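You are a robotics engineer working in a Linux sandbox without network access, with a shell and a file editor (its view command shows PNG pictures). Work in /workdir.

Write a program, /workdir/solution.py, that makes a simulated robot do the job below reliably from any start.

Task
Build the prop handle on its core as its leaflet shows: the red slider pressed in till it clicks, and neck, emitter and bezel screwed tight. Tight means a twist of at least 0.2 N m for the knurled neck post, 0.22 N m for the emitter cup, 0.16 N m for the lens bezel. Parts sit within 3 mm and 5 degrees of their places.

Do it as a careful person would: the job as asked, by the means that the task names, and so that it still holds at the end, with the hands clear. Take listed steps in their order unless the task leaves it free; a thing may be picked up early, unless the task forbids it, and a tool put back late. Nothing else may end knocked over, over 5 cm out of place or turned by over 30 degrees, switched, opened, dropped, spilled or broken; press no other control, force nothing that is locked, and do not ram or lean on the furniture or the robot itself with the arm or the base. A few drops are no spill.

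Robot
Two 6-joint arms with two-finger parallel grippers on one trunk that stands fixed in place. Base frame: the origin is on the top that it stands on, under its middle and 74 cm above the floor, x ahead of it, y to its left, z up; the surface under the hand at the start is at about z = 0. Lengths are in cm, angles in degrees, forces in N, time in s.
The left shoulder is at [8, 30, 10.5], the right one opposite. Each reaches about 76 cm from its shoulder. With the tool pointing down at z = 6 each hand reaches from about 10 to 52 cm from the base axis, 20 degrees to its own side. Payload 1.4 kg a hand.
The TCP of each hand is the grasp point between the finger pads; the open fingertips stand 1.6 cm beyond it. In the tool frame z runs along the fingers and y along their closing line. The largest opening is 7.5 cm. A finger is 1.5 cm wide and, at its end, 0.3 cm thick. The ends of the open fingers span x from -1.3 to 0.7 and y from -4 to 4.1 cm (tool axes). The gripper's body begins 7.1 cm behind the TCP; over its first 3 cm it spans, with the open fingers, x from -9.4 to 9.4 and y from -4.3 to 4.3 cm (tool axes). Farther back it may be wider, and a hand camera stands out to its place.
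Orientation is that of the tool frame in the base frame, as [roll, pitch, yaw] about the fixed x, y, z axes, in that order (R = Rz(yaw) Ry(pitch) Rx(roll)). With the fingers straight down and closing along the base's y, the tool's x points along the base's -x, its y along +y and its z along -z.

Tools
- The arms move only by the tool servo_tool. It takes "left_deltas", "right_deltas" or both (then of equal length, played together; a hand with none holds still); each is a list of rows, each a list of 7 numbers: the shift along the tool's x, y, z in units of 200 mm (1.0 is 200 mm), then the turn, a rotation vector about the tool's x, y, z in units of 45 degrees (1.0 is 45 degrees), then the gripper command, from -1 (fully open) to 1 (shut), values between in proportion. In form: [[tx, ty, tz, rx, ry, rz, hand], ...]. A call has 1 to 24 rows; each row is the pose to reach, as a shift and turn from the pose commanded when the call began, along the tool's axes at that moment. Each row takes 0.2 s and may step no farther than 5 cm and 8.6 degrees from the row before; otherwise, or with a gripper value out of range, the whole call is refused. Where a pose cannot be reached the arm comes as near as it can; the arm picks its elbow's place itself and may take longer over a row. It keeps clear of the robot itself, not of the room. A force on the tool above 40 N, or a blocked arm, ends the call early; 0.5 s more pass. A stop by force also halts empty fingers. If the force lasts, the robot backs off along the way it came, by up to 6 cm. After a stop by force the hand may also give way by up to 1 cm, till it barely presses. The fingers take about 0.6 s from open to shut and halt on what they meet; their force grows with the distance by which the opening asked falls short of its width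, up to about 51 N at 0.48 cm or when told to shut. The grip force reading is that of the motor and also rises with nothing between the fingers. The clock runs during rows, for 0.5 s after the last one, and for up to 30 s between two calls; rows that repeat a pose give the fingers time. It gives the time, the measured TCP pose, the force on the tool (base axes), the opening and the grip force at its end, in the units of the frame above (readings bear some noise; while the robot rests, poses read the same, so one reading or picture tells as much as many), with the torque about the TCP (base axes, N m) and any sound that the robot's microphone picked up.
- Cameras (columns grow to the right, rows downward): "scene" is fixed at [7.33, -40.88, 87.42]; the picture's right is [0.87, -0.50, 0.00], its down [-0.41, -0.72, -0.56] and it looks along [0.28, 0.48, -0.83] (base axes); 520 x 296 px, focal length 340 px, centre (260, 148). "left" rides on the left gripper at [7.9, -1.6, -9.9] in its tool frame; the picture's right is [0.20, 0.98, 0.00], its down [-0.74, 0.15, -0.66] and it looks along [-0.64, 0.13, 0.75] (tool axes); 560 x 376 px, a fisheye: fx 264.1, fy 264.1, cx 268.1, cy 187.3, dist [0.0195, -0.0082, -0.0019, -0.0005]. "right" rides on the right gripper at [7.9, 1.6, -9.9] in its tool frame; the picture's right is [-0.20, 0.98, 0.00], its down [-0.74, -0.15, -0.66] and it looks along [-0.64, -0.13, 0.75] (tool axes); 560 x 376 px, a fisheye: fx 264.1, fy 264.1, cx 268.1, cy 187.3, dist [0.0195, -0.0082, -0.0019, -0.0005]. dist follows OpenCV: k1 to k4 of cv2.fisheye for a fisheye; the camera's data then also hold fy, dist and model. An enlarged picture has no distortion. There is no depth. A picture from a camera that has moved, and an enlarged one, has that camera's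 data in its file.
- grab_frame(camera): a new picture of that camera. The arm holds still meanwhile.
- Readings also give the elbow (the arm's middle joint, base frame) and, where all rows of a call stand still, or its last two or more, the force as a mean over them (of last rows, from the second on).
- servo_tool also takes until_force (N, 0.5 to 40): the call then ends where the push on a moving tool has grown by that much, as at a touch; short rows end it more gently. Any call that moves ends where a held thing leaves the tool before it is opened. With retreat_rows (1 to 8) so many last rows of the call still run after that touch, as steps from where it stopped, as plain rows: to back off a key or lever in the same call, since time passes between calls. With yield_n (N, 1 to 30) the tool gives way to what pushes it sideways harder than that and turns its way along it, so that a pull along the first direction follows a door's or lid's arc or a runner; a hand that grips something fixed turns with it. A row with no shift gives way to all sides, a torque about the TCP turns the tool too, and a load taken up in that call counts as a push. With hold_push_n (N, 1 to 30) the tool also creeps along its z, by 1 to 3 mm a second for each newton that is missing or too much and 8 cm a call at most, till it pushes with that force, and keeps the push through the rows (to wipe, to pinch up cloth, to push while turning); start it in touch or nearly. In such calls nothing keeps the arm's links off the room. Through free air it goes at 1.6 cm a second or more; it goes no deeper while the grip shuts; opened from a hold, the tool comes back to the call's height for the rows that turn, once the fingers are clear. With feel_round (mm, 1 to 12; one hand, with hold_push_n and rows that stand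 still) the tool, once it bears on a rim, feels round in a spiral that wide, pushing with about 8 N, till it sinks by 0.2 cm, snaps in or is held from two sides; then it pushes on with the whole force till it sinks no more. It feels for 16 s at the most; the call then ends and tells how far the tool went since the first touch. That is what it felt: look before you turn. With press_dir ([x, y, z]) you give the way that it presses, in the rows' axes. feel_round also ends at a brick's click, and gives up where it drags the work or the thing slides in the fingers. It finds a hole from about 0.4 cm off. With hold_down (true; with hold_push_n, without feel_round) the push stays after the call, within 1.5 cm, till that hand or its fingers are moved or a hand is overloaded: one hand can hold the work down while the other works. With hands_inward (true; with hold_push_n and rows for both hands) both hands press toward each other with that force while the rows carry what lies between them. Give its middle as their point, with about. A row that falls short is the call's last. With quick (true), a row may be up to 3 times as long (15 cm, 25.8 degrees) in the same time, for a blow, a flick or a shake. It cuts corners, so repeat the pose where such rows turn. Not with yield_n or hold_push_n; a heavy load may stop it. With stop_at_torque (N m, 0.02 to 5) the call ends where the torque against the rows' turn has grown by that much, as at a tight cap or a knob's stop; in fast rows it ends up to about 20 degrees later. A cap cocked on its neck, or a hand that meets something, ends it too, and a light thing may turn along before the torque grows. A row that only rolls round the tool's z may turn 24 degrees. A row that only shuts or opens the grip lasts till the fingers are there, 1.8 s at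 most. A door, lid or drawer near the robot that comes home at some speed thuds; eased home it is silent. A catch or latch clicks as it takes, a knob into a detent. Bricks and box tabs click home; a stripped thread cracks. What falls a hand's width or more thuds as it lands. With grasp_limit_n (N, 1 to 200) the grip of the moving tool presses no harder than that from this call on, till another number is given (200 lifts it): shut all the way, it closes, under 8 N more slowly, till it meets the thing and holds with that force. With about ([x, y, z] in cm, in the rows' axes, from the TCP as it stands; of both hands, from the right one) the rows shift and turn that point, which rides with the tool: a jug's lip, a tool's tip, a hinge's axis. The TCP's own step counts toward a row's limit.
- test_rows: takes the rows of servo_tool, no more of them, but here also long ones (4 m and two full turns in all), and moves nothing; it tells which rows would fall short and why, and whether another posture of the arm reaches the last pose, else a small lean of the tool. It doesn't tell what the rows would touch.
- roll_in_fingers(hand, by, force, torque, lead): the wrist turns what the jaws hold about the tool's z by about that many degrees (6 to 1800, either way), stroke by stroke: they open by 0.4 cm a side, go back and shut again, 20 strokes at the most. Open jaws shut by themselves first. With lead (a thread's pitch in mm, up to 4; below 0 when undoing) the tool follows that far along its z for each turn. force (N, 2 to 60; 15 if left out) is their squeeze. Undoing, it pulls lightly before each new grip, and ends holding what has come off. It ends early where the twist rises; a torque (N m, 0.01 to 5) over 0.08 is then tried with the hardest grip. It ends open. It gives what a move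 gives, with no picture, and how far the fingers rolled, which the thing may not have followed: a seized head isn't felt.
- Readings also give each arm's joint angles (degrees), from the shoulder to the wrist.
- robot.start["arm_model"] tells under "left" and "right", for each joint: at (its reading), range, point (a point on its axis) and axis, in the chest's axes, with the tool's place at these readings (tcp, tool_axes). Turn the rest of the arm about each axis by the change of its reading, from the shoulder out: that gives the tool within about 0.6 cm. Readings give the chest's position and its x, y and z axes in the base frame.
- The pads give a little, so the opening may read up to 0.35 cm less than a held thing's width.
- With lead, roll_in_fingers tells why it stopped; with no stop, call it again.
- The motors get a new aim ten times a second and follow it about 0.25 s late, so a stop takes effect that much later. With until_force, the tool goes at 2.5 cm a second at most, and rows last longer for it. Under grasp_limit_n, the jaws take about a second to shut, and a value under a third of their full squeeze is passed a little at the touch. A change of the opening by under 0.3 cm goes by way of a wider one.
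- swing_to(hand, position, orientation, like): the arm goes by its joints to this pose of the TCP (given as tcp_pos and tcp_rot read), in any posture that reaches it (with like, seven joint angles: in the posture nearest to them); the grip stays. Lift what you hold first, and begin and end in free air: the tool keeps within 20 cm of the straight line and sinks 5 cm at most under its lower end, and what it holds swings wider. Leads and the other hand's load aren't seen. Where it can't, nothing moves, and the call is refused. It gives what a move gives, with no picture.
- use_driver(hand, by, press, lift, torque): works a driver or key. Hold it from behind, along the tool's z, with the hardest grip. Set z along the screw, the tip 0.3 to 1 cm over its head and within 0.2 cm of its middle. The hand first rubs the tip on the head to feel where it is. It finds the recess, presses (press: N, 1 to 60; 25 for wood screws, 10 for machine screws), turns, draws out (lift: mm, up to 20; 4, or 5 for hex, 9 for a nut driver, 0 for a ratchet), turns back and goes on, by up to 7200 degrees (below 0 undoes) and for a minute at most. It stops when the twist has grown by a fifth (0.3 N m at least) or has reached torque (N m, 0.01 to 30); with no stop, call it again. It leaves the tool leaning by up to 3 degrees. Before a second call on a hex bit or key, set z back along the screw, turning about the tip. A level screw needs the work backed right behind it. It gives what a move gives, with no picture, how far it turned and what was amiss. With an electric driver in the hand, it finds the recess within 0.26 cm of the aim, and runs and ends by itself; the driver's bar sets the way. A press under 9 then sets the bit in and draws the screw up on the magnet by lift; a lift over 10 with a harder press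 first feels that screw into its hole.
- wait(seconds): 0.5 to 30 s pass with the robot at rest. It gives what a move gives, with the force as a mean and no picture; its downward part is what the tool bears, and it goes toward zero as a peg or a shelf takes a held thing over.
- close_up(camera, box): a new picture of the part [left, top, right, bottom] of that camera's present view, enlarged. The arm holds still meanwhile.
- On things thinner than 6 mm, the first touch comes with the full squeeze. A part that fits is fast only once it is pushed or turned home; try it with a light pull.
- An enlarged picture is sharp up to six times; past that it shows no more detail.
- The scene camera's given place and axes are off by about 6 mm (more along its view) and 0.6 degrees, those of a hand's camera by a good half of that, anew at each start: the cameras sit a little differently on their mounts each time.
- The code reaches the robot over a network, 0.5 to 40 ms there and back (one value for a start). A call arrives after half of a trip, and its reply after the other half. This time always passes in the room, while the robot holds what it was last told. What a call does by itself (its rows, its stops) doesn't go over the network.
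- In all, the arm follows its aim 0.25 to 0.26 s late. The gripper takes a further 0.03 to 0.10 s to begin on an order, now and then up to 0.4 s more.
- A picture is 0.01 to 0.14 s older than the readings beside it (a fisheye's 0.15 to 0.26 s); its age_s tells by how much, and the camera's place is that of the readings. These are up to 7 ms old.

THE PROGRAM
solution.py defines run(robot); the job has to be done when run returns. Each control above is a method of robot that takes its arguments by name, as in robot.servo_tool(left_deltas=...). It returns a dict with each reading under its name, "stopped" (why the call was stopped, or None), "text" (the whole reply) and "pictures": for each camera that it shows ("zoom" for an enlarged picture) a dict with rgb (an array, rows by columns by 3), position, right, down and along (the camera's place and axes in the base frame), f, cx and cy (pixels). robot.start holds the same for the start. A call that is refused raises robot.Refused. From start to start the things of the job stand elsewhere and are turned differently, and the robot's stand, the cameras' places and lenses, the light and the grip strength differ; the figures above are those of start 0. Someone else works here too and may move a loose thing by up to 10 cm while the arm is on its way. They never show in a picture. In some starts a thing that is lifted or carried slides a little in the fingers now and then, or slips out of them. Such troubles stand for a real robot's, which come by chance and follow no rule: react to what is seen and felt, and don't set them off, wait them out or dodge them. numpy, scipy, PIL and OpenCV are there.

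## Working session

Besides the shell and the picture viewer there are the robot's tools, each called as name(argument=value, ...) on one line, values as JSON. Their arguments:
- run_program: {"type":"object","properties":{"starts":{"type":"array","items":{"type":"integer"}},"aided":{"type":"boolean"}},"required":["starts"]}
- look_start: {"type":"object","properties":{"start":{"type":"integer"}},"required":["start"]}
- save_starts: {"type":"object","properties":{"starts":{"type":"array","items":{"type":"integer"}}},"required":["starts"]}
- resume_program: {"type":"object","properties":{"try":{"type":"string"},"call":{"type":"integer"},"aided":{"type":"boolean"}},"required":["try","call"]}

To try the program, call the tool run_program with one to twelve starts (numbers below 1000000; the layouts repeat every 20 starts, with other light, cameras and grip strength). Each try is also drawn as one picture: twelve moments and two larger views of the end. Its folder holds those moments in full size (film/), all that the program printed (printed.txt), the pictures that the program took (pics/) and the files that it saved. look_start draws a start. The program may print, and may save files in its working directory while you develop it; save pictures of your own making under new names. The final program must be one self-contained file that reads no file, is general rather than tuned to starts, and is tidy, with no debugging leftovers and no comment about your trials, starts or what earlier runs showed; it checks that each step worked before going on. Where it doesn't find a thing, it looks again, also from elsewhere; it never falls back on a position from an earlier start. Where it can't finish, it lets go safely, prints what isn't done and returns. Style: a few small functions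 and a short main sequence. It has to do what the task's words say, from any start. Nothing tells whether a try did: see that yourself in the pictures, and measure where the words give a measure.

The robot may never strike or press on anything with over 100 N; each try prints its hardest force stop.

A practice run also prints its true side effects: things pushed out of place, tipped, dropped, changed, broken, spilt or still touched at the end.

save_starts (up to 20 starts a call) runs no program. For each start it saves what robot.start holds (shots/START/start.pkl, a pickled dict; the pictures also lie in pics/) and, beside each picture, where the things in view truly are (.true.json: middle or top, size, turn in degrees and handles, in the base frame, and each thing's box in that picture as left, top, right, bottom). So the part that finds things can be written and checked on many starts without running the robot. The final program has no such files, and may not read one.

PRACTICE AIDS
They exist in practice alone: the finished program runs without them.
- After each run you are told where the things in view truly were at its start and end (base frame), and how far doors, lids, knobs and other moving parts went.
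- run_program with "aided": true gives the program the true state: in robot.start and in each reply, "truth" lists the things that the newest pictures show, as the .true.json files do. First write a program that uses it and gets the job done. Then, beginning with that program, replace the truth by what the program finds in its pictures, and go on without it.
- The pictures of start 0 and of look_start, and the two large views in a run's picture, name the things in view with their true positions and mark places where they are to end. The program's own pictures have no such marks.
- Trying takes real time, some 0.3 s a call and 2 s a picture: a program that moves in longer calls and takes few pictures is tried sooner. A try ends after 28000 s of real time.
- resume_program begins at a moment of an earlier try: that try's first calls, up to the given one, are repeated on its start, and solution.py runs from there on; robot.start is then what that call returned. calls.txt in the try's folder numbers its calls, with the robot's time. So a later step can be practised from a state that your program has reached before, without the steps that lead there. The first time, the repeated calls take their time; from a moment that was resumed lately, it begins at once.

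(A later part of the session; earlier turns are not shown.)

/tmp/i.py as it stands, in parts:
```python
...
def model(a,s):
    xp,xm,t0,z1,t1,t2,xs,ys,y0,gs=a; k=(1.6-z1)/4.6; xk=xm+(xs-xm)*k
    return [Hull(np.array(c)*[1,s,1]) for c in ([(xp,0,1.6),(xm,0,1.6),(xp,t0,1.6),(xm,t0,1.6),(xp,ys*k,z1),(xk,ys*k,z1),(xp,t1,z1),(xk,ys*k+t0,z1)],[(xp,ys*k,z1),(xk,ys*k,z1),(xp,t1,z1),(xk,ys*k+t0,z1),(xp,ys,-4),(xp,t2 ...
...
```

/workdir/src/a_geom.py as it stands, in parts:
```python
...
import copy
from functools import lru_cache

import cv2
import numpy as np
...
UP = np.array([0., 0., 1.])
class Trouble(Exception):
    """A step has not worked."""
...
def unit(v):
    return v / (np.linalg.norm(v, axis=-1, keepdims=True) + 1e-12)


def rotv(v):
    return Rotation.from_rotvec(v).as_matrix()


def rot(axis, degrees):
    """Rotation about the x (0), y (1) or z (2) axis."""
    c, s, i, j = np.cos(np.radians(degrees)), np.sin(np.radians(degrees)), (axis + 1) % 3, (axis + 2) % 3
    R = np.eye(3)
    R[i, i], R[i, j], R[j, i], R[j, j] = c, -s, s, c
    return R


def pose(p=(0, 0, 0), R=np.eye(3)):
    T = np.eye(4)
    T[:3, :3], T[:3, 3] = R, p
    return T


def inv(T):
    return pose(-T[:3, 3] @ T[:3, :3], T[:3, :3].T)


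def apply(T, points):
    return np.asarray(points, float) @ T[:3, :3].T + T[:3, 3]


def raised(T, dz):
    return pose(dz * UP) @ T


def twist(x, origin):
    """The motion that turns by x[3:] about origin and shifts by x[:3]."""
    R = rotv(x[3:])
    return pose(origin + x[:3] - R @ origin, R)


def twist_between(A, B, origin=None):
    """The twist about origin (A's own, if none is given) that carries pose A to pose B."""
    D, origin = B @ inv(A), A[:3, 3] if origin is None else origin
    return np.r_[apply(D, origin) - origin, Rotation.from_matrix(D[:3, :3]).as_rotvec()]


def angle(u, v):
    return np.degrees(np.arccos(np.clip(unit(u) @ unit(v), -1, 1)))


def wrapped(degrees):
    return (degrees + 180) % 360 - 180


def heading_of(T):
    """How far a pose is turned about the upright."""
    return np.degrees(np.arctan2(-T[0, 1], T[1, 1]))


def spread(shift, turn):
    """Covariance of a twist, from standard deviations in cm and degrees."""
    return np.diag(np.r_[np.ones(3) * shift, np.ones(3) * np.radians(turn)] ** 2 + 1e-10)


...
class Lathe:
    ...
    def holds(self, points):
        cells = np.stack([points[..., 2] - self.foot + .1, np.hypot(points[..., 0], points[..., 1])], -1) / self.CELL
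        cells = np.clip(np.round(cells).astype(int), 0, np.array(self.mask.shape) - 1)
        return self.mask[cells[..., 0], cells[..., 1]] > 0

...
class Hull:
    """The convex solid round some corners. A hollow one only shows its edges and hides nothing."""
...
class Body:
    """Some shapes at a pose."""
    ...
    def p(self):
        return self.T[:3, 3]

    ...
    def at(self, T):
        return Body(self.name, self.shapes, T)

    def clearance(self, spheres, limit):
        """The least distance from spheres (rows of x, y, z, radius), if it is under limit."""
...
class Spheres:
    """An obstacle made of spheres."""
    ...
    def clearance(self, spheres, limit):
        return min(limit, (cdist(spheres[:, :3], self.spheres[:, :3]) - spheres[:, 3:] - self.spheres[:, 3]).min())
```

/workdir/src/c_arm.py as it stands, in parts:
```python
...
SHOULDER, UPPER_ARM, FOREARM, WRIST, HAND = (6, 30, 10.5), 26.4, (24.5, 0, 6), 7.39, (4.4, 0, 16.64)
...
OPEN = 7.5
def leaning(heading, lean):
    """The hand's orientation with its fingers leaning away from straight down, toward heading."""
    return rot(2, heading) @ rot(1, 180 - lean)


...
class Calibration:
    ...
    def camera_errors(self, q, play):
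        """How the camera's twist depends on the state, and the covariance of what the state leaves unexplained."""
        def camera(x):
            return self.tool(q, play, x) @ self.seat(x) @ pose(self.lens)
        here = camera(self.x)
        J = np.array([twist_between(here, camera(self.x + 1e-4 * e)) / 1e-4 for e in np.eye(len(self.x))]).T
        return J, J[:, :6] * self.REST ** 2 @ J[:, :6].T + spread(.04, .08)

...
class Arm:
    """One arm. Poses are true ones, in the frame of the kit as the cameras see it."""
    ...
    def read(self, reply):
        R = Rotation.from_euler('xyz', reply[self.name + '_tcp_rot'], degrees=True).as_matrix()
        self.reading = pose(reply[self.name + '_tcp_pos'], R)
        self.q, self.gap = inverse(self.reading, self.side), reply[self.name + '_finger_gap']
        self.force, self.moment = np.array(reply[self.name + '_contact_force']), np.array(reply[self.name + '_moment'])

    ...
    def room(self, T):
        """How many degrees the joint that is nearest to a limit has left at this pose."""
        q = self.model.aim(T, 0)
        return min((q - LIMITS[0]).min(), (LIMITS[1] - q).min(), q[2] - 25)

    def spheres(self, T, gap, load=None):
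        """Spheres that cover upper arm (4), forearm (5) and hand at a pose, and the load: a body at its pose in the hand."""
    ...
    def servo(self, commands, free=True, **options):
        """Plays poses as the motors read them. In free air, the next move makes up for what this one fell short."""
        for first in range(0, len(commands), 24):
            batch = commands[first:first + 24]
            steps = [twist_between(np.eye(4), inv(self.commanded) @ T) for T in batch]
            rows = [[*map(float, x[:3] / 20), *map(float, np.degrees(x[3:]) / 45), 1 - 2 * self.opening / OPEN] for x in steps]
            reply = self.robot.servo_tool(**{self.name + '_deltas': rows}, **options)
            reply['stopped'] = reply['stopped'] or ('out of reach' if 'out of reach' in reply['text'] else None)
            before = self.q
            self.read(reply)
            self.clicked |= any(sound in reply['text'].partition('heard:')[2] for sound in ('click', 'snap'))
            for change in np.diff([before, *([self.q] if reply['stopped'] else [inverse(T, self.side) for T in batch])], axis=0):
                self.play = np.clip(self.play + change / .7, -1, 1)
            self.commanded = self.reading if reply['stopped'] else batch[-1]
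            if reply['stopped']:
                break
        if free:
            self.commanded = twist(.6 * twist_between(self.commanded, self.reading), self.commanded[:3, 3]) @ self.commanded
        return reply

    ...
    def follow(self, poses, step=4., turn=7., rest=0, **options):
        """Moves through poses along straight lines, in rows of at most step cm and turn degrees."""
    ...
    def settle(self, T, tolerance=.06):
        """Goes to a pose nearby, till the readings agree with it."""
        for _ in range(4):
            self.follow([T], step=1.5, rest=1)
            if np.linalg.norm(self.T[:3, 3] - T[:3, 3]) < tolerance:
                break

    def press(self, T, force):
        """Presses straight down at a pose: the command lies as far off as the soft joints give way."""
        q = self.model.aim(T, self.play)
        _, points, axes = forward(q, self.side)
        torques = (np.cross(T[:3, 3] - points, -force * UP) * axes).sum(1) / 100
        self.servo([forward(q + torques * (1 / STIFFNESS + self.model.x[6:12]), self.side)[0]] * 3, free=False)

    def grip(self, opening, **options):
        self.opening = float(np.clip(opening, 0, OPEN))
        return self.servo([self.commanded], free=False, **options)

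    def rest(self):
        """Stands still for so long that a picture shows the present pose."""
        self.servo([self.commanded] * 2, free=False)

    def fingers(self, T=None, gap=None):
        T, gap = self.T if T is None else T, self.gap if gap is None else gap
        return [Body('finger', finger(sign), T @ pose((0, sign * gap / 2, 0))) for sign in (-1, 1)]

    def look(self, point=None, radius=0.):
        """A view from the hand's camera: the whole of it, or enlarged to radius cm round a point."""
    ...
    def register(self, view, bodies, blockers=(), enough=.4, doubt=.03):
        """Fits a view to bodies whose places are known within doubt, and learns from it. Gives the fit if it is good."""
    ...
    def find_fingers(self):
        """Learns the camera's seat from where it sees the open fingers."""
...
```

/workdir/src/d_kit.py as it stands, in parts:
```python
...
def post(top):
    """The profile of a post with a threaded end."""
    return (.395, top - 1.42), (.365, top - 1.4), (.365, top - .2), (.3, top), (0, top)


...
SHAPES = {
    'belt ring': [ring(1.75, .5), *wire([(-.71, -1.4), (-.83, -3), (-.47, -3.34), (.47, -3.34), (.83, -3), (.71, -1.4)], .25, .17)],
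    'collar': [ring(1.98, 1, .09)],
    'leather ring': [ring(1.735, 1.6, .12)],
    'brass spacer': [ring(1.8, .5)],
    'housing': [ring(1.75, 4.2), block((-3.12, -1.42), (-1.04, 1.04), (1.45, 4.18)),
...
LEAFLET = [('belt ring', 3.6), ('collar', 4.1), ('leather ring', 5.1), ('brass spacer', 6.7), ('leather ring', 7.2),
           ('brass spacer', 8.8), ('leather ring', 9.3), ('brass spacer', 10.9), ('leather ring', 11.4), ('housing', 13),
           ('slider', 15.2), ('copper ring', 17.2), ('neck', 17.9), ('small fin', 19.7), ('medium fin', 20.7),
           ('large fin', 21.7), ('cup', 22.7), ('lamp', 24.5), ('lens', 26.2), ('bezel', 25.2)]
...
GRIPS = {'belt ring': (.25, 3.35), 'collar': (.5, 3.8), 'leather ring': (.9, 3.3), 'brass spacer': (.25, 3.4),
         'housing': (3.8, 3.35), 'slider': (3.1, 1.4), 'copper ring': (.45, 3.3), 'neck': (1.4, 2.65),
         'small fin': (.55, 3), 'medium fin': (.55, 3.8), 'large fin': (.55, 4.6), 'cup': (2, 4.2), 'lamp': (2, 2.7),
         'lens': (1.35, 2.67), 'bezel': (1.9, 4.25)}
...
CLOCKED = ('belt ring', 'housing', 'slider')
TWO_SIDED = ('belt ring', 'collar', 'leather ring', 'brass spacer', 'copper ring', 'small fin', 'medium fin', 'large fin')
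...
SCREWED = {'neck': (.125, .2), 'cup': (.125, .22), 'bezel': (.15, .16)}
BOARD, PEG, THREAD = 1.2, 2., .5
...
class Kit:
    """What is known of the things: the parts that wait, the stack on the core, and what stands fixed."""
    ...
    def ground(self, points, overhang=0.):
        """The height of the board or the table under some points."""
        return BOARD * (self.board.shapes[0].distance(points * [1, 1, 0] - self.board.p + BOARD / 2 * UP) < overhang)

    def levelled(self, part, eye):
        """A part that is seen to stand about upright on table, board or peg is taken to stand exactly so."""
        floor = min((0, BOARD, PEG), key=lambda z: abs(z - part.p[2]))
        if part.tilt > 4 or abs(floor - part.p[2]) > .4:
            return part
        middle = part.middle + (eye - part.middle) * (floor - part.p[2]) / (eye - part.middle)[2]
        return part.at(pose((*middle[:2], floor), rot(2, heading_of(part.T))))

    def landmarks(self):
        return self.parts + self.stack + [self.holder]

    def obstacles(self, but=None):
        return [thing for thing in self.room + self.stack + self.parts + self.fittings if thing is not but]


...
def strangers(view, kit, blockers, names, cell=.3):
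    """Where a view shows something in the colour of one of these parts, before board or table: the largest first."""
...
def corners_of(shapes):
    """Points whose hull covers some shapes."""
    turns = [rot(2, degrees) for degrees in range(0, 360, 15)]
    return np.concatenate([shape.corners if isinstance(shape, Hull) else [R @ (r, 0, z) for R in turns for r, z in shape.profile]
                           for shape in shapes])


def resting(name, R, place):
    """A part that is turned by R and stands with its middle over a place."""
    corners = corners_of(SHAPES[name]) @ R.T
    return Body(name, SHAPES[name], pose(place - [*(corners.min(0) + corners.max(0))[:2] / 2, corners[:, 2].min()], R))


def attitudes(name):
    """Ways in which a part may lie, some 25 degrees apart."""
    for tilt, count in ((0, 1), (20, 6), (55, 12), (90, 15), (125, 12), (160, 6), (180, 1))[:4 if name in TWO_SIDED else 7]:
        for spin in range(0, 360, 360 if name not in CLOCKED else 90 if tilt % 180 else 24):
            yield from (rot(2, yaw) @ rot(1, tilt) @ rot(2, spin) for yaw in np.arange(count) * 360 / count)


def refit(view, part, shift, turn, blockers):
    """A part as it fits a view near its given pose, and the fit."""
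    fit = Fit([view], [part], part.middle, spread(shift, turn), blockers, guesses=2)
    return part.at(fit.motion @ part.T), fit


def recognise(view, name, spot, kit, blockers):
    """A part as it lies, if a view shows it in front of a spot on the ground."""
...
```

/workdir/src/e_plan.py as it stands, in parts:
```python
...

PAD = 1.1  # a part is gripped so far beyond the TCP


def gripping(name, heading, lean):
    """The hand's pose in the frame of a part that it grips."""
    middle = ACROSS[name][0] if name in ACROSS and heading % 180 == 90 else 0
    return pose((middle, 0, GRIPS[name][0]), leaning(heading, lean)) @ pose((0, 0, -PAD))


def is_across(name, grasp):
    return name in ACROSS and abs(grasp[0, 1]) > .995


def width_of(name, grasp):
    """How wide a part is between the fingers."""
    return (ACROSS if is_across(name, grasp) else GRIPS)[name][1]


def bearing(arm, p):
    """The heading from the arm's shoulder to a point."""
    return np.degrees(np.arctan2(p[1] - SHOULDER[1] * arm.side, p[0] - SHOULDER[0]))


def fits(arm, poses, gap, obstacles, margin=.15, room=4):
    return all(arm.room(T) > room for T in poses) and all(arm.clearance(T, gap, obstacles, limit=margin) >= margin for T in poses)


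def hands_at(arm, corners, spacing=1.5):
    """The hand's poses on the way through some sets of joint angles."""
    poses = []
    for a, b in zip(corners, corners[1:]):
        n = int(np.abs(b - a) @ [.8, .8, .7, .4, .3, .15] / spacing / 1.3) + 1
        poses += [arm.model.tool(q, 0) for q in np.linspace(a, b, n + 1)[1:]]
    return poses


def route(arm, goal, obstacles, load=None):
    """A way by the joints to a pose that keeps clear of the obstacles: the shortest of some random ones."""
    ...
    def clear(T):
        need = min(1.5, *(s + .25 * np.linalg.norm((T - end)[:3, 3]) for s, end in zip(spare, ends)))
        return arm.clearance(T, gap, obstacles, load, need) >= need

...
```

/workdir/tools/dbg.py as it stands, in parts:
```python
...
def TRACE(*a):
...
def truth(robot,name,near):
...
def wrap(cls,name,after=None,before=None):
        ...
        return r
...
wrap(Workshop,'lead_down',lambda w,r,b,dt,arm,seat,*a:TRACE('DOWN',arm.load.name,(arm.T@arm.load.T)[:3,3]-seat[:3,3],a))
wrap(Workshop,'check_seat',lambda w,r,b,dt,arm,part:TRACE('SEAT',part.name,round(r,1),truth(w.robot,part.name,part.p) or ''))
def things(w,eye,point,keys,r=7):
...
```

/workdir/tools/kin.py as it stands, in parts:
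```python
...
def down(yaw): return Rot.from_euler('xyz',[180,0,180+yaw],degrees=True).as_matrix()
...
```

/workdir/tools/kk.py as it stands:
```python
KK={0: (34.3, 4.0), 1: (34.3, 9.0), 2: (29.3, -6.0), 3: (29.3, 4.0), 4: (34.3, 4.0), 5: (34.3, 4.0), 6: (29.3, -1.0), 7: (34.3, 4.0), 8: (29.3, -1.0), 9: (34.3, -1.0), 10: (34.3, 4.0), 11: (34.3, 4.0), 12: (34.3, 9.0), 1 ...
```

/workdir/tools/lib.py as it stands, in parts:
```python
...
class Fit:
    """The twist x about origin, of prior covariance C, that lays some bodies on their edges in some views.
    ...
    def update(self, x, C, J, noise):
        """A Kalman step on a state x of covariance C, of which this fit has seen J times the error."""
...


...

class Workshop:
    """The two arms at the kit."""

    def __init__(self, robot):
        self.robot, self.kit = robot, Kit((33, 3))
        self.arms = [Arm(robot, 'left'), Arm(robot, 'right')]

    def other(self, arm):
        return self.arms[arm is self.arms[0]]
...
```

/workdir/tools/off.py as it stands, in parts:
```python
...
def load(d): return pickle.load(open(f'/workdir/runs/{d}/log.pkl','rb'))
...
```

```bash
cd /workdir && python3 - <<'E'
import re
def sub(f,a,b,n=1):
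    s=open(f).read(); assert a in s,(f,a); open(f,'w').write(s.replace(a,b,n))
sub('src/a_geom.py','from functools import lru_cache\n','from functools import lru_cache\nfrom itertools import product\n')
sub('src/c_arm.py',"""            reply = self.robot.servo_tool(**{self.name + '_deltas': rows}, **options)
""","""            try:
                reply = self.robot.servo_tool(**{self.name + '_deltas': rows}, **options)
            except self.robot.Refused as refusal:
                raise Trouble(f'a move of the {self.name} arm was refused: {refusal}')
""")
sub('src/d_kit.py',"'neck': (1.4, 2.65)","'neck': (1.85, 2.65)")
sub('src/d_kit.py',"""        for spin in range(0, 360, 360 if name not in CLOCKED else 90 if tilt % 180 else 24):""",
"""        for spin in range(0, 180 if name == 'slider' else 360, 360 if name not in CLOCKED else 90 if tilt % 180 else 24):""")
sub('src/d_kit.py',"""    def landmarks(self):""","""    def missing(self):
        \"\"\"The names of the parts that neither wait at a known place nor sit on the core.\"\"\"
        names = [name for name, _ in LEAFLET]
        for part in self.parts + self.stack[1:]:
            names.remove(part.name)
        return set(names)

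    def seat(self, name, height):
        \"\"\"The next part's pose on the stack, and how far above that it enters.\"\"\"
        if name == 'slider':
            housing = self.stack[-1]
            return housing.T @ pose((-2.45, 0, height - housing.p[2])), housing.p[2] + housing.height - height
        return raised(self.stack[0].T, height), max(part.p[2] + part.height for part in self.stack) - height

    def free_places(self):
        \"\"\"Level places on board and table with room for a part and the fingers.\"\"\"
        places = np.array(list(product(range(14, 54, 2), range(-46, 48, 2), [0])), float)
        places[:, 2] = self.ground(places, 3)
        things = self.obstacles(self.board)
        return [place for place in places[places[:, 2] == self.ground(places, -3)]
                if all(thing.clearance(np.array([[*place + 3.6 * UP, 3.5], [*place + 2 * UP, 1.9]]), 0) >= 0 for thing in things)]

    def landmarks(self):""")
open('src/e_plan.py','w').write(open('src/e_plan.py').read().replace('''def is_across(''','''def above(T, distance):
    """A pose of the hand from which it comes down on to T, square to its closing line."""
    return pose(distance * unit(UP - T[2, 1] * T[:3, 1])) @ T


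def is_across(''').replace('''def hands_at(''','''def reaches(arm, kit, part, grasp):
    """Whether the open fingers can come down round a part with this grasp."""
    G, width = above(part.T @ grasp, .15), width_of(part.name, grasp)
    if len(part.shapes) > 1 and isinstance(part.shapes[0], Lathe) and not is_across(part.name, grasp):
        lug = [Body('lug', [Hull(corners_of(part.shapes[1:]))], part.T)]
        if not (fits(arm, [G], width, lug, .05) and fits(arm, [G], width + 1.6, lug, .35)):
            return False
    return fits(arm, [G, above(G, 2), above(G, 5)], width + 1.6, kit.obstacles(part), .1)


def grasps(arms, kit, part, leans, whim):
    """Arms and grasps with which a part can be taken as it lies: the handiest first, give or take whim."""
    options, random = [], np.random.default_rng(whim)
    for heading, lean in product(range(-180, 180, 90 if part.name == 'slider' else 9), leans):
        G = part.T @ gripping(part.name, heading, lean)
        tips = apply(G, list(product((-.66, .66), np.array([-.5, .5]) * (GRIPS[part.name][1] + 2.2), [1.6])))
        lift, slant = max(0, (kit.ground(tips, .2) - tips[:, 2]).max()), angle(G[:3, 2], -UP)
        if lift < .65 and abs(G[2, 1]) < .4 and slant < 55:
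            cost = 3 * abs(slant - 40) + 100 * (lift + abs(G[2, 1])) + 25 * (heading % 36 != 18) + 15 * (heading % 2)
            options += [(cost + abs(wrapped(heading_of(G) - bearing(arm, part.p))) - 3 * arm.side * part.p[1] + 40 * whim * random.random(),
                         arm, inv(part.T) @ above(G, lift)) for arm in arms]
    return ((arm, grasp) for _, arm, grasp in sorted(options, key=lambda option: option[0]) if reaches(arm, kit, part, grasp))


def seats_for(arm, kit, name, grasp, seat, entry):
    """The widest range of turns of a seat, clockwise and a STEP apart, to which an arm can bring a part with this grasp."""
    def works(turn):
        way = [raised(seat @ pose(R=rot(2, turn)), dz) @ grasp for dz in (entry + 3, entry, max(entry - 1.5, 0))]
        return fits(arm, way, width_of(name, grasp) + 1, kit.obstacles(), .05, 5)

    natural = bearing(arm, seat[:3, 3]) - heading_of(seat @ grasp)
    good = np.array([turn for turn in ([0] if name in CLOCKED else natural - STEP * np.arange(-10, 11)) if works(turn)])
    return [seat @ pose(R=rot(2, turn)) for turn in max(np.split(good, np.flatnonzero(np.diff(good) < -1.5 * STEP) + 1), key=len)]


def placing(arm, kit, load):
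    """A held part as the arm can put it down on a free place: upright, or else lying with its top toward the arm."""
    options, grasp = [], inv(load.T)
    for place in kit.free_places():
        toward, distance = bearing(arm, place), np.linalg.norm(place[:2] - (SHOULDER[0], SHOULDER[1] * arm.side))
        for turn, lean in product(range(-90, 91, 30), (0, 15, 30, 45)) if 24 < distance < 42 else ():
            R = leaning(toward + turn, lean) @ load.T[:3, :3]
            tilt = angle(R[:, 2] * (np.sign(R[2, 2]) if load.name in TWO_SIDED else 1), UP)
            if tilt < (45 if load.name in TWO_SIDED else 25) and load.name != 'slider':
                options.append((tilt + .2 * abs(turn) + abs(distance - 33), R, place))
            elif abs(tilt - 90) < 15:
                options.append((60 + angle(-R[:, 2], rot(2, toward)[:, 0]) + .2 * abs(turn) + abs(distance - 33), R, place))
    for _, R, place in sorted(options, key=lambda option: option[0]):
        part = resting(load.name, R, place)
        if fits(arm, [raised(part.T, dz) @ grasp for dz in (.5, 4)], width_of(load.name, grasp) + 1.2, kit.obstacles(), .1):
            return part
    raise Trouble(f'there is no place to put the {load.name} down')


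def hands_at(''').replace("PAD = 1.1  # a part is gripped so far beyond the TCP\n","PAD = 1.1  # a part is gripped so far beyond the TCP\nSTEP = 7.2  # five such turns lead from one flat of a part to the next\n"))
E
cat > src/f_job.py <<'E'
# ---------------------------------------------------------------- the work

class Workshop:
    """The two arms at the kit."""

    def __init__(self, robot):
        self.robot, self.kit = robot, Kit((33, 3))
        self.arms = [Arm(robot, 'left'), Arm(robot, 'right')]
        self.worker = self.arms[0]  # the arm that has last gone for a part
        self.mishaps, self.caught = 0, False  # with the present part; caught: by its thread or latch

    def other(self, arm):
        return self.arms[arm is self.arms[0]]

    def around(self, arm):
        """All that an arm has to keep clear of; the other arm comes last."""
        other = self.other(arm)
        return self.kit.obstacles() + [Spheres(other.spheres(other.T, other.gap) + [0, 0, 0, 2])]

    def hands(self):
        return [finger for arm in self.arms for finger in arm.fingers()]

    def travel(self, arm, goal, rest=3):
        arm.watching = None
        reply = arm.follow(route(arm, goal, self.around(arm), arm.load), rest=rest)
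        if reply['stopped']:
            raise Trouble(f'the {arm.name} arm was stopped on its way: {reply["stopped"]}')

    def room_for(self, arm, T, work, enough):
        """How far an arm at a pose keeps from the other arm at some poses (work), if that is not enough."""
        return min(Spheres(self.other(arm).spheres(W, OPEN)).clearance(arm.spheres(T, OPEN), enough) for W in work)

    def park(self, arm, work=()):
        """Takes an arm back to its side, away from the other arm and its next poses."""
        rests = [pose((x, y * arm.side, 17), leaning(heading * arm.side, 30)) for x, y, heading in ((26, 32, 0), (24, 42, 35))]
        work = [self.other(arm).T, *work]
        self.travel(arm, max(rests, key=lambda T: self.room_for(arm, T, work, 6 + 3 * self.mishaps)), rest=0)

    def make_way(self, arm, work):
        """Parks the other arm, if it is near these poses of an arm."""
        other, enough = self.other(arm), 3.5 + 3 * self.mishaps
        if self.room_for(other, other.T, work, enough) < enough:
            self.park(other, work)

    # ------------------------------------------------------------ finding

    def find_kit(self):
        """Finds the kit in a hand camera's view: the best of some fits that begin at several places in front of the robot."""
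        for x, y, heading in ((22, 26, -25), (26, 30, -50), (24, 28, 0)):
            for arm in self.arms:
                self.travel(arm, pose((x, y * arm.side, 15), leaning(heading * arm.side, 0)))
                view, (J, _) = arm.look(), arm.model.camera_errors(arm.q, arm.play)
                C, guesses = J @ arm.model.C @ J.T + spread([3, 2.5, 0], 0), [(32, y) for y in range(-9, 22, 6)]
                trials = [(Fit([view], Kit(guess).landmarks(), view.eye, C, arm.fingers()), guess) for guess in guesses]
                fit, guess = max(trials, key=lambda trial: trial[0].score)
                if fit.score > .45:
                    return Kit(guess + (fit.x[:3] @ fit.motion[:3, :3])[:2])
        raise Trouble('the kit is not to be seen')

    def calibrate(self, arm):
        """Looks at the kit from several sides, to learn how the arm differs from its readings."""
        self.travel(arm, pose((30, 28 * arm.side, 15), leaning(0, 30)))
        arm.find_fingers()
        good = 0
        for x, y, z, heading, lean in [(4, 22, 12, 0, 0), (2, 19, 11, -45, 15), (-5, 24, 10, 10, 35), (-5, 26, 17, -20, 20),
                                       (0, 15, 21, -45, 40), (-2, 25, 11, -60, 35), (-8, 16, 14, 0, 25), (4, 30, 14, -40, 25)]:
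            T = pose(self.kit.board.p + (x, y * arm.side, z), leaning(heading * arm.side, lean))
            if good < 6 and fits(arm, [T], OPEN, self.around(arm), 1.):
                self.travel(arm, T)
                good += arm.register(arm.look(), self.kit.landmarks(), self.hands()) is not None
        self.park(arm)
        if good < 3:
            raise Trouble(f'the {arm.name} camera does not find the kit')

    def survey(self):
        """Finds the kit, calibrates both arms on it, and finds the parts that lie loose."""
        self.kit = self.find_kit()
        for arm in self.arms:
            self.calibrate(arm)
        self.search()

    def lookouts(self, near):
        """Arms and their poses from which the table is seen: at first over a point, if one is given, and round it."""
        shift, close = np.random.default_rng(self.mishaps).normal(size=4) * min(self.mishaps, 2), []
        posts = [(arm, pose((x, y * arm.side, z) + shift[:3] * [1.5, 1.5, 0], leaning(heading * arm.side + 8 * shift[3], 0)))
                 for x, y, z, heading in LOOKOUTS for arm in self.arms[::-1]]
        if near is None:
            return posts
        for turn, arm in product((0, 50, -50), (self.worker, self.other(self.worker))):
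            heading = bearing(arm, near) + turn + 8 * shift[3]
            close.append((arm, pose(near * [1, 1, 0] + rot(2, heading) @ (-5, 0, 14), leaning(heading, 5))))
        return close + sorted(posts, key=lambda post: np.linalg.norm(post[1][:3, 3] - near))

    def search(self, near=None):
        """Looks over the table from one place after another, till no part is missing."""
        for arm, T in self.lookouts(near):
            if self.kit.missing() and fits(arm, [T], OPEN, self.kit.obstacles(), 1., 2):
                try:
                    self.make_way(arm, [T])
                    arm.opening = OPEN
                    self.travel(arm, T)
                except Trouble:
                    continue
                self.spot(arm)

    def spot(self, arm):
        """Takes a close look at all that has the colour of a missing part, and notes the parts that it finds."""
        view, blockers = arm.look(), arm.fingers() + self.around(arm)[-1:]
        arm.register(view, self.kit.landmarks(), blockers)
        for name, spot in strangers(view, self.kit, blockers, sorted(self.kit.missing())):
            part = name in self.kit.missing() and recognise(arm.look(spot, 5), name, spot, self.kit, blockers)
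            if part:
                self.kit.parts.insert(0, part)

    def sighted(self, arm, part):
        """A waiting part where the hand's camera sees it now, or None."""
        view, others = arm.look(part.middle, 4.5), [other for other in self.kit.landmarks() if other is not part]
        level = part.tilt < .1 and part.p[2] <= PEG
        seen, fit = refit(view, part, [.4, .4, .08 if level else .25], [.7, .7, 3] if level else 4,
                          self.hands() + others + self.kit.fittings[:3] + [self.kit.board])
        return self.kit.levelled(seen, view.eye) if fit.score > .35 else None

    # ------------------------------------------------------------ picking up and putting down

    def pick(self, arm, part, grasp):
        """Takes a waiting part and lifts it clear."""
        self.worker = arm
        self.make_way(arm, [above(part.T @ grasp, distance) for distance in (0, 6)])
        arm.opening = width_of(part.name, grasp) + 1.6
        self.travel(arm, above(part.T @ grasp, 4))
        arm.register(arm.look(), self.kit.landmarks(), self.hands())
        seen = self.sighted(arm, part)
        if seen is None:
            self.kit.parts.remove(part)
            raise Trouble(f'the {part.name} is not where it was')
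        part.T, G = seen.T, seen.T @ grasp
        arm.follow([above(G, 1.2)], step=1.5, rest=1)
        if arm.follow([G], step=.4, until_force=8)['stopped'] and np.linalg.norm((arm.T - G)[:3, 3]) > .3:
            arm.follow([above(G, 4)])
            raise Trouble(f'the fingers met something at the {part.name}')
        arm.settle(G, .12)
        arm.grip(0, grasp_limit_n=200)
        arm.load = part.at(inv(arm.T) @ part.T)
        arm.load.T[1, 3] -= apply(arm.load.T @ grasp, PAD * UP)[1]
        if arm.holds():
            arm.follow([raised(arm.T, 1.8)], step=.6, free=False)
        if not arm.holds():
            arm.load = None
            arm.grip(width_of(part.name, grasp) + 1.6)
            arm.follow([above(G, 4)], step=2)
            if self.mishaps % 2:
                self.kit.parts.remove(part)
            raise Trouble(f'the fingers have missed the {part.name}')
        self.kit.parts.remove(part)
        on_core = np.linalg.norm((part.p - self.kit.stack[0].p)[:2]) < 1
        arm.follow([raised(arm.target, max(4, on_core * (self.kit.stack[0].height - part.p[2])))], step=1 if on_core else 2)
        self.check_grip(arm)

    def check_grip(self, arm):
        if not arm.holds():
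            raise Trouble(f'the {arm.load.name} has slipped from the fingers')

    def let_go(self, arm):
        """Opens the fingers and draws the hand back."""
        arm.load = None
        arm.grip(arm.gap + 1.2)
        here = arm.T
        away = [pose(rot(2, heading_of(here)) @ (-4.5, 0, dz)) @ here for dz in (2.5, 1, 4, 0)]
        arm.follow([max(away, key=lambda T: min(arm.clearance(T, arm.gap, self.around(arm), limit=1.), arm.room(T) / 4))], step=1.5, rest=3)

    def set_down(self, arm):
        """Puts the held part on a free place. It may topple there, so it counts as missing."""
        G = placing(arm, self.kit, arm.load).T @ inv(arm.load.T)
        self.make_way(arm, [G, raised(G, 6)])
        self.travel(arm, raised(G, 4), rest=0)
        arm.follow([raised(G, 1.2)], step=1.5, rest=1)
        arm.follow([raised(G, .1)], step=.3, until_force=4)
        arm.load = None
        arm.grip(arm.gap + 1.2)
        arm.follow([raised(G, 4)], step=1.5)

    def rearrange(self, part):
        """Lays a part down in a handier way."""
        for arm, grasp in grasps(self.arms, self.kit, part, range(-180, 180, 15), self.mishaps):
            try:
                placing(arm, self.kit, part.at(inv(grasp)))
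            except Trouble:
                continue
            self.pick(arm, part, grasp)
            return self.set_down(arm)
        self.kit.parts.remove(part)

    # ------------------------------------------------------------ leading a part to its seat

    def choose(self, part, seat, entry):
        """An arm and a grasp for a part, and the seats to which they can bring it."""
        for arm, grasp in grasps(self.arms, self.kit, part, range(25, 50, 5), self.mishaps):
            seats = seats_for(arm, self.kit, part.name, grasp, seat, entry)
            if len(seats) > (10 if part.name in SCREWED else 0 if part.name in CLOCKED else 3):
                return arm, grasp, seats
        self.rearrange(part)
        raise Trouble(f'no grasp fits the {part.name} as it lay')

    def watch(self, arm, point, work):
        """Brings an arm to where its camera sees a point from the side of the other hand's poses (work)."""
        best = heading_of(work[0]) - 85 * arm.side
        if arm.watching is not None and abs(arm.watching[0] - best) < 25 and np.linalg.norm(arm.watching[1] - point) < 3:
            if self.room_for(arm, arm.T, work, 3.5) >= 3.5:
                return
        for heading in sorted(range(-120, 121, 10), key=lambda h: abs(h - best) + .3 * abs(h - bearing(arm, point))):
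            for distance, height, lean in ((11, 9, 48), (14, 10, 50), (7, 8, 50), (13, -6, 63), (9, -4, 63)):
                T = pose(point + rot(2, heading) @ (-distance, 0, height), leaning(heading, lean))
                if fits(arm, [T], OPEN, self.kit.obstacles(), 1.) and self.room_for(arm, T, work, 4) >= 4:
                    arm.opening = OPEN
                    self.travel(arm, T)
                    arm.watching = heading, point
                    return
        raise Trouble(f'the {arm.name} arm finds no place to watch from')

    def bring(self, name, seat, entry):
        """Takes a part and holds it over the stack. Gives the arm, and the seats to which it can turn the part."""
        part = next(part for part in self.kit.parts if part.name == name)
        arm, grasp, seats = self.choose(part, seat, entry)
        work = [raised(seats[len(seats) // 2], dz) @ grasp for dz in (entry, entry + 4, max(entry - 9, 0))]
        self.make_way(arm, work)
        self.pick(arm, part, grasp)
        self.travel(arm, raised(seats[len(seats) // 2], entry + 3) @ inv(arm.load.T), rest=0)
        self.watch(self.other(arm), seat[:3, 3] + entry * UP, work)
        return arm, seats

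    def measure(self, arm, point, doubt):
        """Sees from both hands how the held part lies to the stack, and corrects its pose in the hand."""
        held, axes, blockers = arm.load.at(arm.T @ arm.load.T), np.kron(np.eye(2), arm.T[:3, :3]), self.hands()
        x, C = np.zeros(6), axes @ spread(np.array([1, .4, 1]) * doubt, np.array([3, 10, 3]) * doubt) @ axes.T
        if held.name != 'slider' and not is_across(held.name, inv(arm.load.T)):
            C[5, 5] += np.radians(10 * doubt) ** 2
        origin, seen = apply(arm.T, PAD * UP), 0
        for eye in (arm, self.other(arm)):
            view, moved = eye.look(point, 3.4), held.at(twist(x, origin) @ held.T)
            anchor = eye.register(view, self.kit.stack, blockers + [moved], enough=.3, doubt=.1)
            noise, sight = spread(.02, .5), unit(point - view.eye)
            noise[:3, :3] += .25 ** 2 * np.outer(sight, sight)
            fit = Fit([view], [moved], origin, C + noise, blockers + self.kit.stack)
            if anchor and fit.score > .3:
                x, C = fit.update(x, C, np.eye(6), noise)
                seen += 1
        arm.load = held.at(inv(arm.T) @ twist(x, origin) @ held.T)
        return seen

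    def align(self, arm, goal, doubt=.3):
        """Holds the part at a goal near the stack, as both cameras see it."""
        for _ in range(5):
            arm.rest()
            self.check_grip(arm)
            before = arm.T @ arm.load.T
            seen = self.measure(arm, before[:3, 3] + .3 * UP, doubt)
            change, doubt = twist_between(before, arm.T @ arm.load.T), .15 if seen == 2 else .5
            arm.settle(goal @ inv(arm.load.T))
            if seen == 2 and np.linalg.norm(change[:3]) < .15 and np.degrees(np.linalg.norm(change[3:])) < 2:
                return

    def height(self, arm, seat):
        return (arm.T @ arm.load.T)[2, 3] - seat[2, 3]

    def lead_down(self, arm, seat, entry, depth, slack):
        """Lowers the held part from entry to depth cm over its seat. Where it meets something, it is aligned anew."""
        for attempt in range(7):
            arm.follow([raised(seat, entry + .6) @ inv(arm.load.T)], step=.8, rest=1)
            aim = pose(rot(2, 90 * attempt) @ (.12 * (attempt > 1), 0, 0)) @ seat
            self.align(arm, raised(aim, entry + .3))
            for dz, step in ((max(entry - 1.6, depth), .2), (depth, .5)):
                if arm.follow([raised(aim, dz) @ inv(arm.load.T)], step=step, until_force=5 + attempt, free=False)['stopped'] or dz == depth:
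                    break
            self.check_grip(arm)
            if self.height(arm, seat) < depth + slack:
                return
            entry = min(entry, self.height(arm, seat))
        raise Trouble(f'the {arm.load.name} does not go on')

    def eyes(self, arm, point):
        """The arms as they stand, and then as they see a point from elsewhere."""
        yield from (arm, self.other(arm))
        for eye in (arm, self.other(arm)):
            try:
                eye.watching = None
                self.watch(eye, point, [self.other(eye).T])
                yield eye
            except Trouble:
                continue

    def check_seat(self, arm, done=True):
        """Makes sure that the topmost part sits as it should. If not, it is struck off the stack and waits where it is seen."""
        *rest, part = self.kit.stack
        sightings = []
        for eye in self.eyes(arm, part.middle):
            view = eye.look(part.middle, 4.5)
            eye.register(view, rest + [self.kit.holder], self.hands() + [part], enough=.3, doubt=.1)
            seen, fit = refit(view, part, [.06, .06, .15], [.5, .5, 10 if part.name in CLOCKED else .1], self.hands() + rest)
            if fit.score > .35 and done and abs(fit.x[2]) < .25 and abs(np.degrees(fit.x[5])) < 3.5:
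                part.T = part.T @ pose(R=rotv(fit.x[5] * UP))
                return
            sightings.append((fit.score, seen))
        self.kit.stack.pop()
        score, seen = max(sightings, key=lambda sighting: sighting[0])
        if score > .45:
            self.kit.parts.insert(0, seen)
        raise Trouble(f'the {part.name} does not sit on the stack as it should')

    def leave(self, arm, seat):
        """Leaves the held part at its seat."""
        self.kit.stack.append(arm.load.at(seat))
        self.let_go(arm)
        self.check_seat(arm)

    # ------------------------------------------------------------ the three ways to mount a part

    def slip_on(self, arm, seats, entry):
        """Lowers a part on to the stack, as far as the hand can go."""
        seat, lowest = seats[len(seats) // 2], entry
        while lowest > .05 and fits(arm, [raised(seat, max(lowest - .2, .05)) @ inv(arm.load.T)], arm.gap + .3, self.kit.obstacles(), .1):
            lowest = max(lowest - .2, .05)
        self.lead_down(arm, seat, entry, lowest, .3)
        self.leave(arm, seat)

    def press_in(self, arm, seats, entry):
        """Leads a part into its slot and presses it till it clicks."""
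        arm.clicked = False
        self.lead_down(arm, seats[0], entry, .1, .9)
        for force in (1.5, 3, 4.5, 6):
            if not arm.clicked:
                arm.press(raised(seats[0], .1) @ inv(arm.load.T), force)
        arm.press(seats[0] @ inv(arm.load.T), 0)
        if not arm.clicked:
            raise Trouble(f'the {arm.load.name} has not clicked')
        self.caught = True
        self.leave(arm, seats[0])

    def screw_on(self, arm, seats, entry):
        """Screws a part on, stroke by stroke, till it is tight."""
        first = len(seats) // 2
        self.lead_down(arm, seats[first], entry, THREAD - .1, .3)
        (pitch, tight), grasp, height = SCREWED[arm.load.name], inv(arm.load.T), self.height(arm, seats[0])
        self.make_way(arm, [T @ grasp for T in seats[::2]])
        self.caught, opening, drag = True, arm.gap + 1, []
        seats = seats[first % 5:first + (len(seats) - 1 - first) // 5 * 5 + 1]
        stroke = seats[first - first % 5:]
        for _ in range(50):
            heights = height - .1 - pitch * np.arange(len(stroke)) * STEP / 360
            if arm.follow([raised(T, dz) @ grasp for T, dz in zip(stroke, heights)][1:], turn=8, free=False, stop_at_torque=tight)['stopped']:
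                if self.tighten(arm, seats, grasp, opening, np.median(drag or 0) + 1.6 * tight):
                    return self.leave(arm, seats[0])
            drag.append(arm.moment[2])
            height, stroke = max(heights[-1] + .1, 0), seats
            self.regrip(arm, [raised(T, height) @ grasp for T in seats], opening)
        raise Trouble(f'the {arm.load.name} does not get tight')

    def regrip(self, arm, stroke, opening):
        """Opens the fingers, goes back to the beginning of a stroke and grips again."""
        arm.grip(opening)
        arm.follow([T for T in stroke[:0:-1] if wrapped(heading_of(T) - heading_of(arm.T)) > 3] + stroke[:1], turn=8, rest=1)
        arm.grip(0)
        self.check_grip(arm)

    def tighten(self, arm, seats, grasp, opening, torque):
        """Turns on in small steps till the twist, read at rest, has come to torque."""
        self.regrip(arm, [T @ grasp for T in seats], opening)
        twists = [0.]
        for turn in np.arange(4, STEP * (len(seats) - 1), 4):
            arm.follow([seats[0] @ pose(R=rot(2, -turn)) @ grasp], free=False, rest=3)
            twists.append(arm.moment[2])
            if np.mean(twists[-2:]) > torque:
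                break
        arm.follow([arm.T], free=False)
        return np.mean(twists[-2:]) > torque

    # ------------------------------------------------------------ mishaps

    def empty_hand(self, seat, entry):
        """Lets a part go that is on the stack or lost, and puts any other down."""
        arm = self.worker
        if arm.load:
            offset = (arm.T @ arm.load.T - seat)[:3, 3]
            if self.caught or arm.gap < .3 or np.hypot(*offset[:2]) < 1 and offset[2] < entry - .3:
                self.let_go(arm)
            else:
                arm.follow([raised(arm.T, 2)], step=1)
                self.set_down(arm)

    def recover(self, name, seat, entry):
        """Empties the hand and finds the part again. Tells whether it has slid down to its seat by itself."""
        self.empty_hand(seat, entry)
        near, simple = apply(self.worker.T, PAD * UP), name not in (*SCREWED, 'slider')
        if name in self.kit.missing() and np.linalg.norm((near - seat[:3, 3])[:2]) < 6:
            self.kit.stack.append(Body(name, SHAPES[name], raised(seat, 0 if simple else THREAD)))
            try:
                self.check_seat(self.worker, done=simple)
                return True
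            except Trouble:
                pass
        self.search(near)
        return False

    def mount(self, name, height):
        """Mounts the next part, with its foot at this height. After a mishap it clears up and tries again."""
        (seat, entry), self.caught = self.kit.seat(name, height), False
        work = self.press_in if name == 'slider' else self.screw_on if name in SCREWED else self.slip_on
        for self.mishaps in range(10):
            try:
                if self.mishaps and self.recover(name, seat, entry):
                    return
                if not any(part.name == name for part in self.kit.parts):
                    raise Trouble(f'the {name} is not to be seen')
                return work(*self.bring(name, seat, entry), entry)
            except Trouble as trouble:
                print(f'Mishap: {trouble}.')
                if self.caught:
                    break
        self.empty_hand(seat, entry)
        raise Trouble(f'the {name} could not be mounted')


def run(robot):
    shop, to_do = Workshop(robot), list(LEAFLET)
    try:
        shop.survey()
        while to_do:
            shop.mount(*to_do[0])
            to_do.pop(0)
        print('The handle is built.')
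    except Trouble as trouble:
        print(f'Stopped: {trouble}. Not mounted: {", ".join(name for name, _ in to_do)}.')
    for arm in shop.arms:
        try:
            shop.park(arm)
        except Trouble as trouble:
            print(f'Not parked: {trouble}.')
E
python3 - <<'E'
def sub(f,a,b,n=1):
    s=open(f).read(); assert a in s,(f,a); open(f,'w').write(s.replace(a,b,n))
sub('/workdir/src/f_job.py','''class Workshop:''','''# Where a hand stands to look over the table: x, y to its own side, z and heading.
LOOKOUTS = [(20, 16, 15, -30), (26, 26, 15, 0), (24, 20, 15, -85), (26, 36, 14, 55), (38, 24, 14, -60), (26, 20, 13, -125),
            (24, 40, 12, 100)]


class Workshop:''')
sub('/workdir/src/c_arm.py','''    def rest(self):''','''    def holds(self):
        return abs(self.gap - width_of(self.load.name, inv(self.load.T))) < .4

    def rest(self):''')
sub('/workdir/tools/dbg.py',"""wrap(Workshop,'check_seat',lambda w,r,b,dt,arm,part:TRACE('SEAT',part.name,round(r,1),truth(w.robot,part.name,part.p) or ''))""",
"""wrap(Workshop,'check_seat',lambda w,r,b,dt,arm,**k:TRACE('SEAT',w.kit.stack[-1].name,round(heading_of(w.kit.stack[-1].T),1),truth(w.robot,w.kit.stack[-1].name,w.kit.stack[-1].p) or ''))
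wrap(Workshop,'set_down',lambda w,r,b,dt,arm:TRACE('SETDOWN',arm.T[:3,3],'cpu',round(dt,1)))
wrap(Workshop,'pick',None,lambda w,arm,part,g:TRACE('PICK',part.name,arm.name,part.middle,'tilt',round(part.tilt),'heading',round(heading_of(part.T@g)),'slant',round(angle((part.T@g)[:3,2],-UP)),'lean',round(180-angle(g[:3,2],UP))))""")
E
cat > tools/plan.py <<'E'
import sys; sys.path.insert(0,'tools')
from off import *
from kk import KK
class R: pass
for s in (0,1,2,3,6,9,13):
    r=R(); r.start=pickle.load(open(f'shots/{s}/start.pkl','rb'))
    w=Workshop(r); w.kit=Kit(np.array(KK[s])); out=[]; lib.TRACE=lambda *a:None; t=time.time(); w.rearrange=lambda p:None
    for name,z in LEAFLET[:17]:
        part=next(p for p in w.kit.parts if p.name==name); seat,entry=w.kit.seat(name,z)
        try:
            arm,g,o=w.choose(part,seat,entry); d=o[len(o)//2]
            out.append(f'{name[:4]} {arm.name[0]} {heading_of(part.T@g):.0f}/{180-angle(g[:3,2],UP):.0f}>{heading_of(d@g):.0f}[{len(o)}]')
        except Trouble as e: out.append(name+' FAIL')
        w.kit.parts.remove(part); w.kit.stack.append(part.at(seat))
    print(s,round(time.time()-t,1),'; '.join(out))
E
export OMP_NUM_THREADS=1 OPENBLAS_NUM_THREADS=1; tools/build.sh && python3 tools/plan.py
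```

```text
Traceback (most recent call last):
  File "/workdir/tools/plan.py", line 11, in <module>
    arm,g,o=w.choose(part,seat,entry); d=o[len(o)//2]
            ~~~~~~~~^^^^^^^^^^^^^^^^^
  File "/workdir/tools/lib.py", line 1403, in g
    t=time.process_time(); r=f(self,*a,**k)
                             ~^^^^^^^^^^^^^
  File "/workdir/tools/lib.py", line 1112, in choose
    for arm, grasp in grasps(self.arms, self.kit, part, range(25, 50, 5), self.mishaps):
                      ^^^^^^
NameError: name 'grasps' is not defined
```

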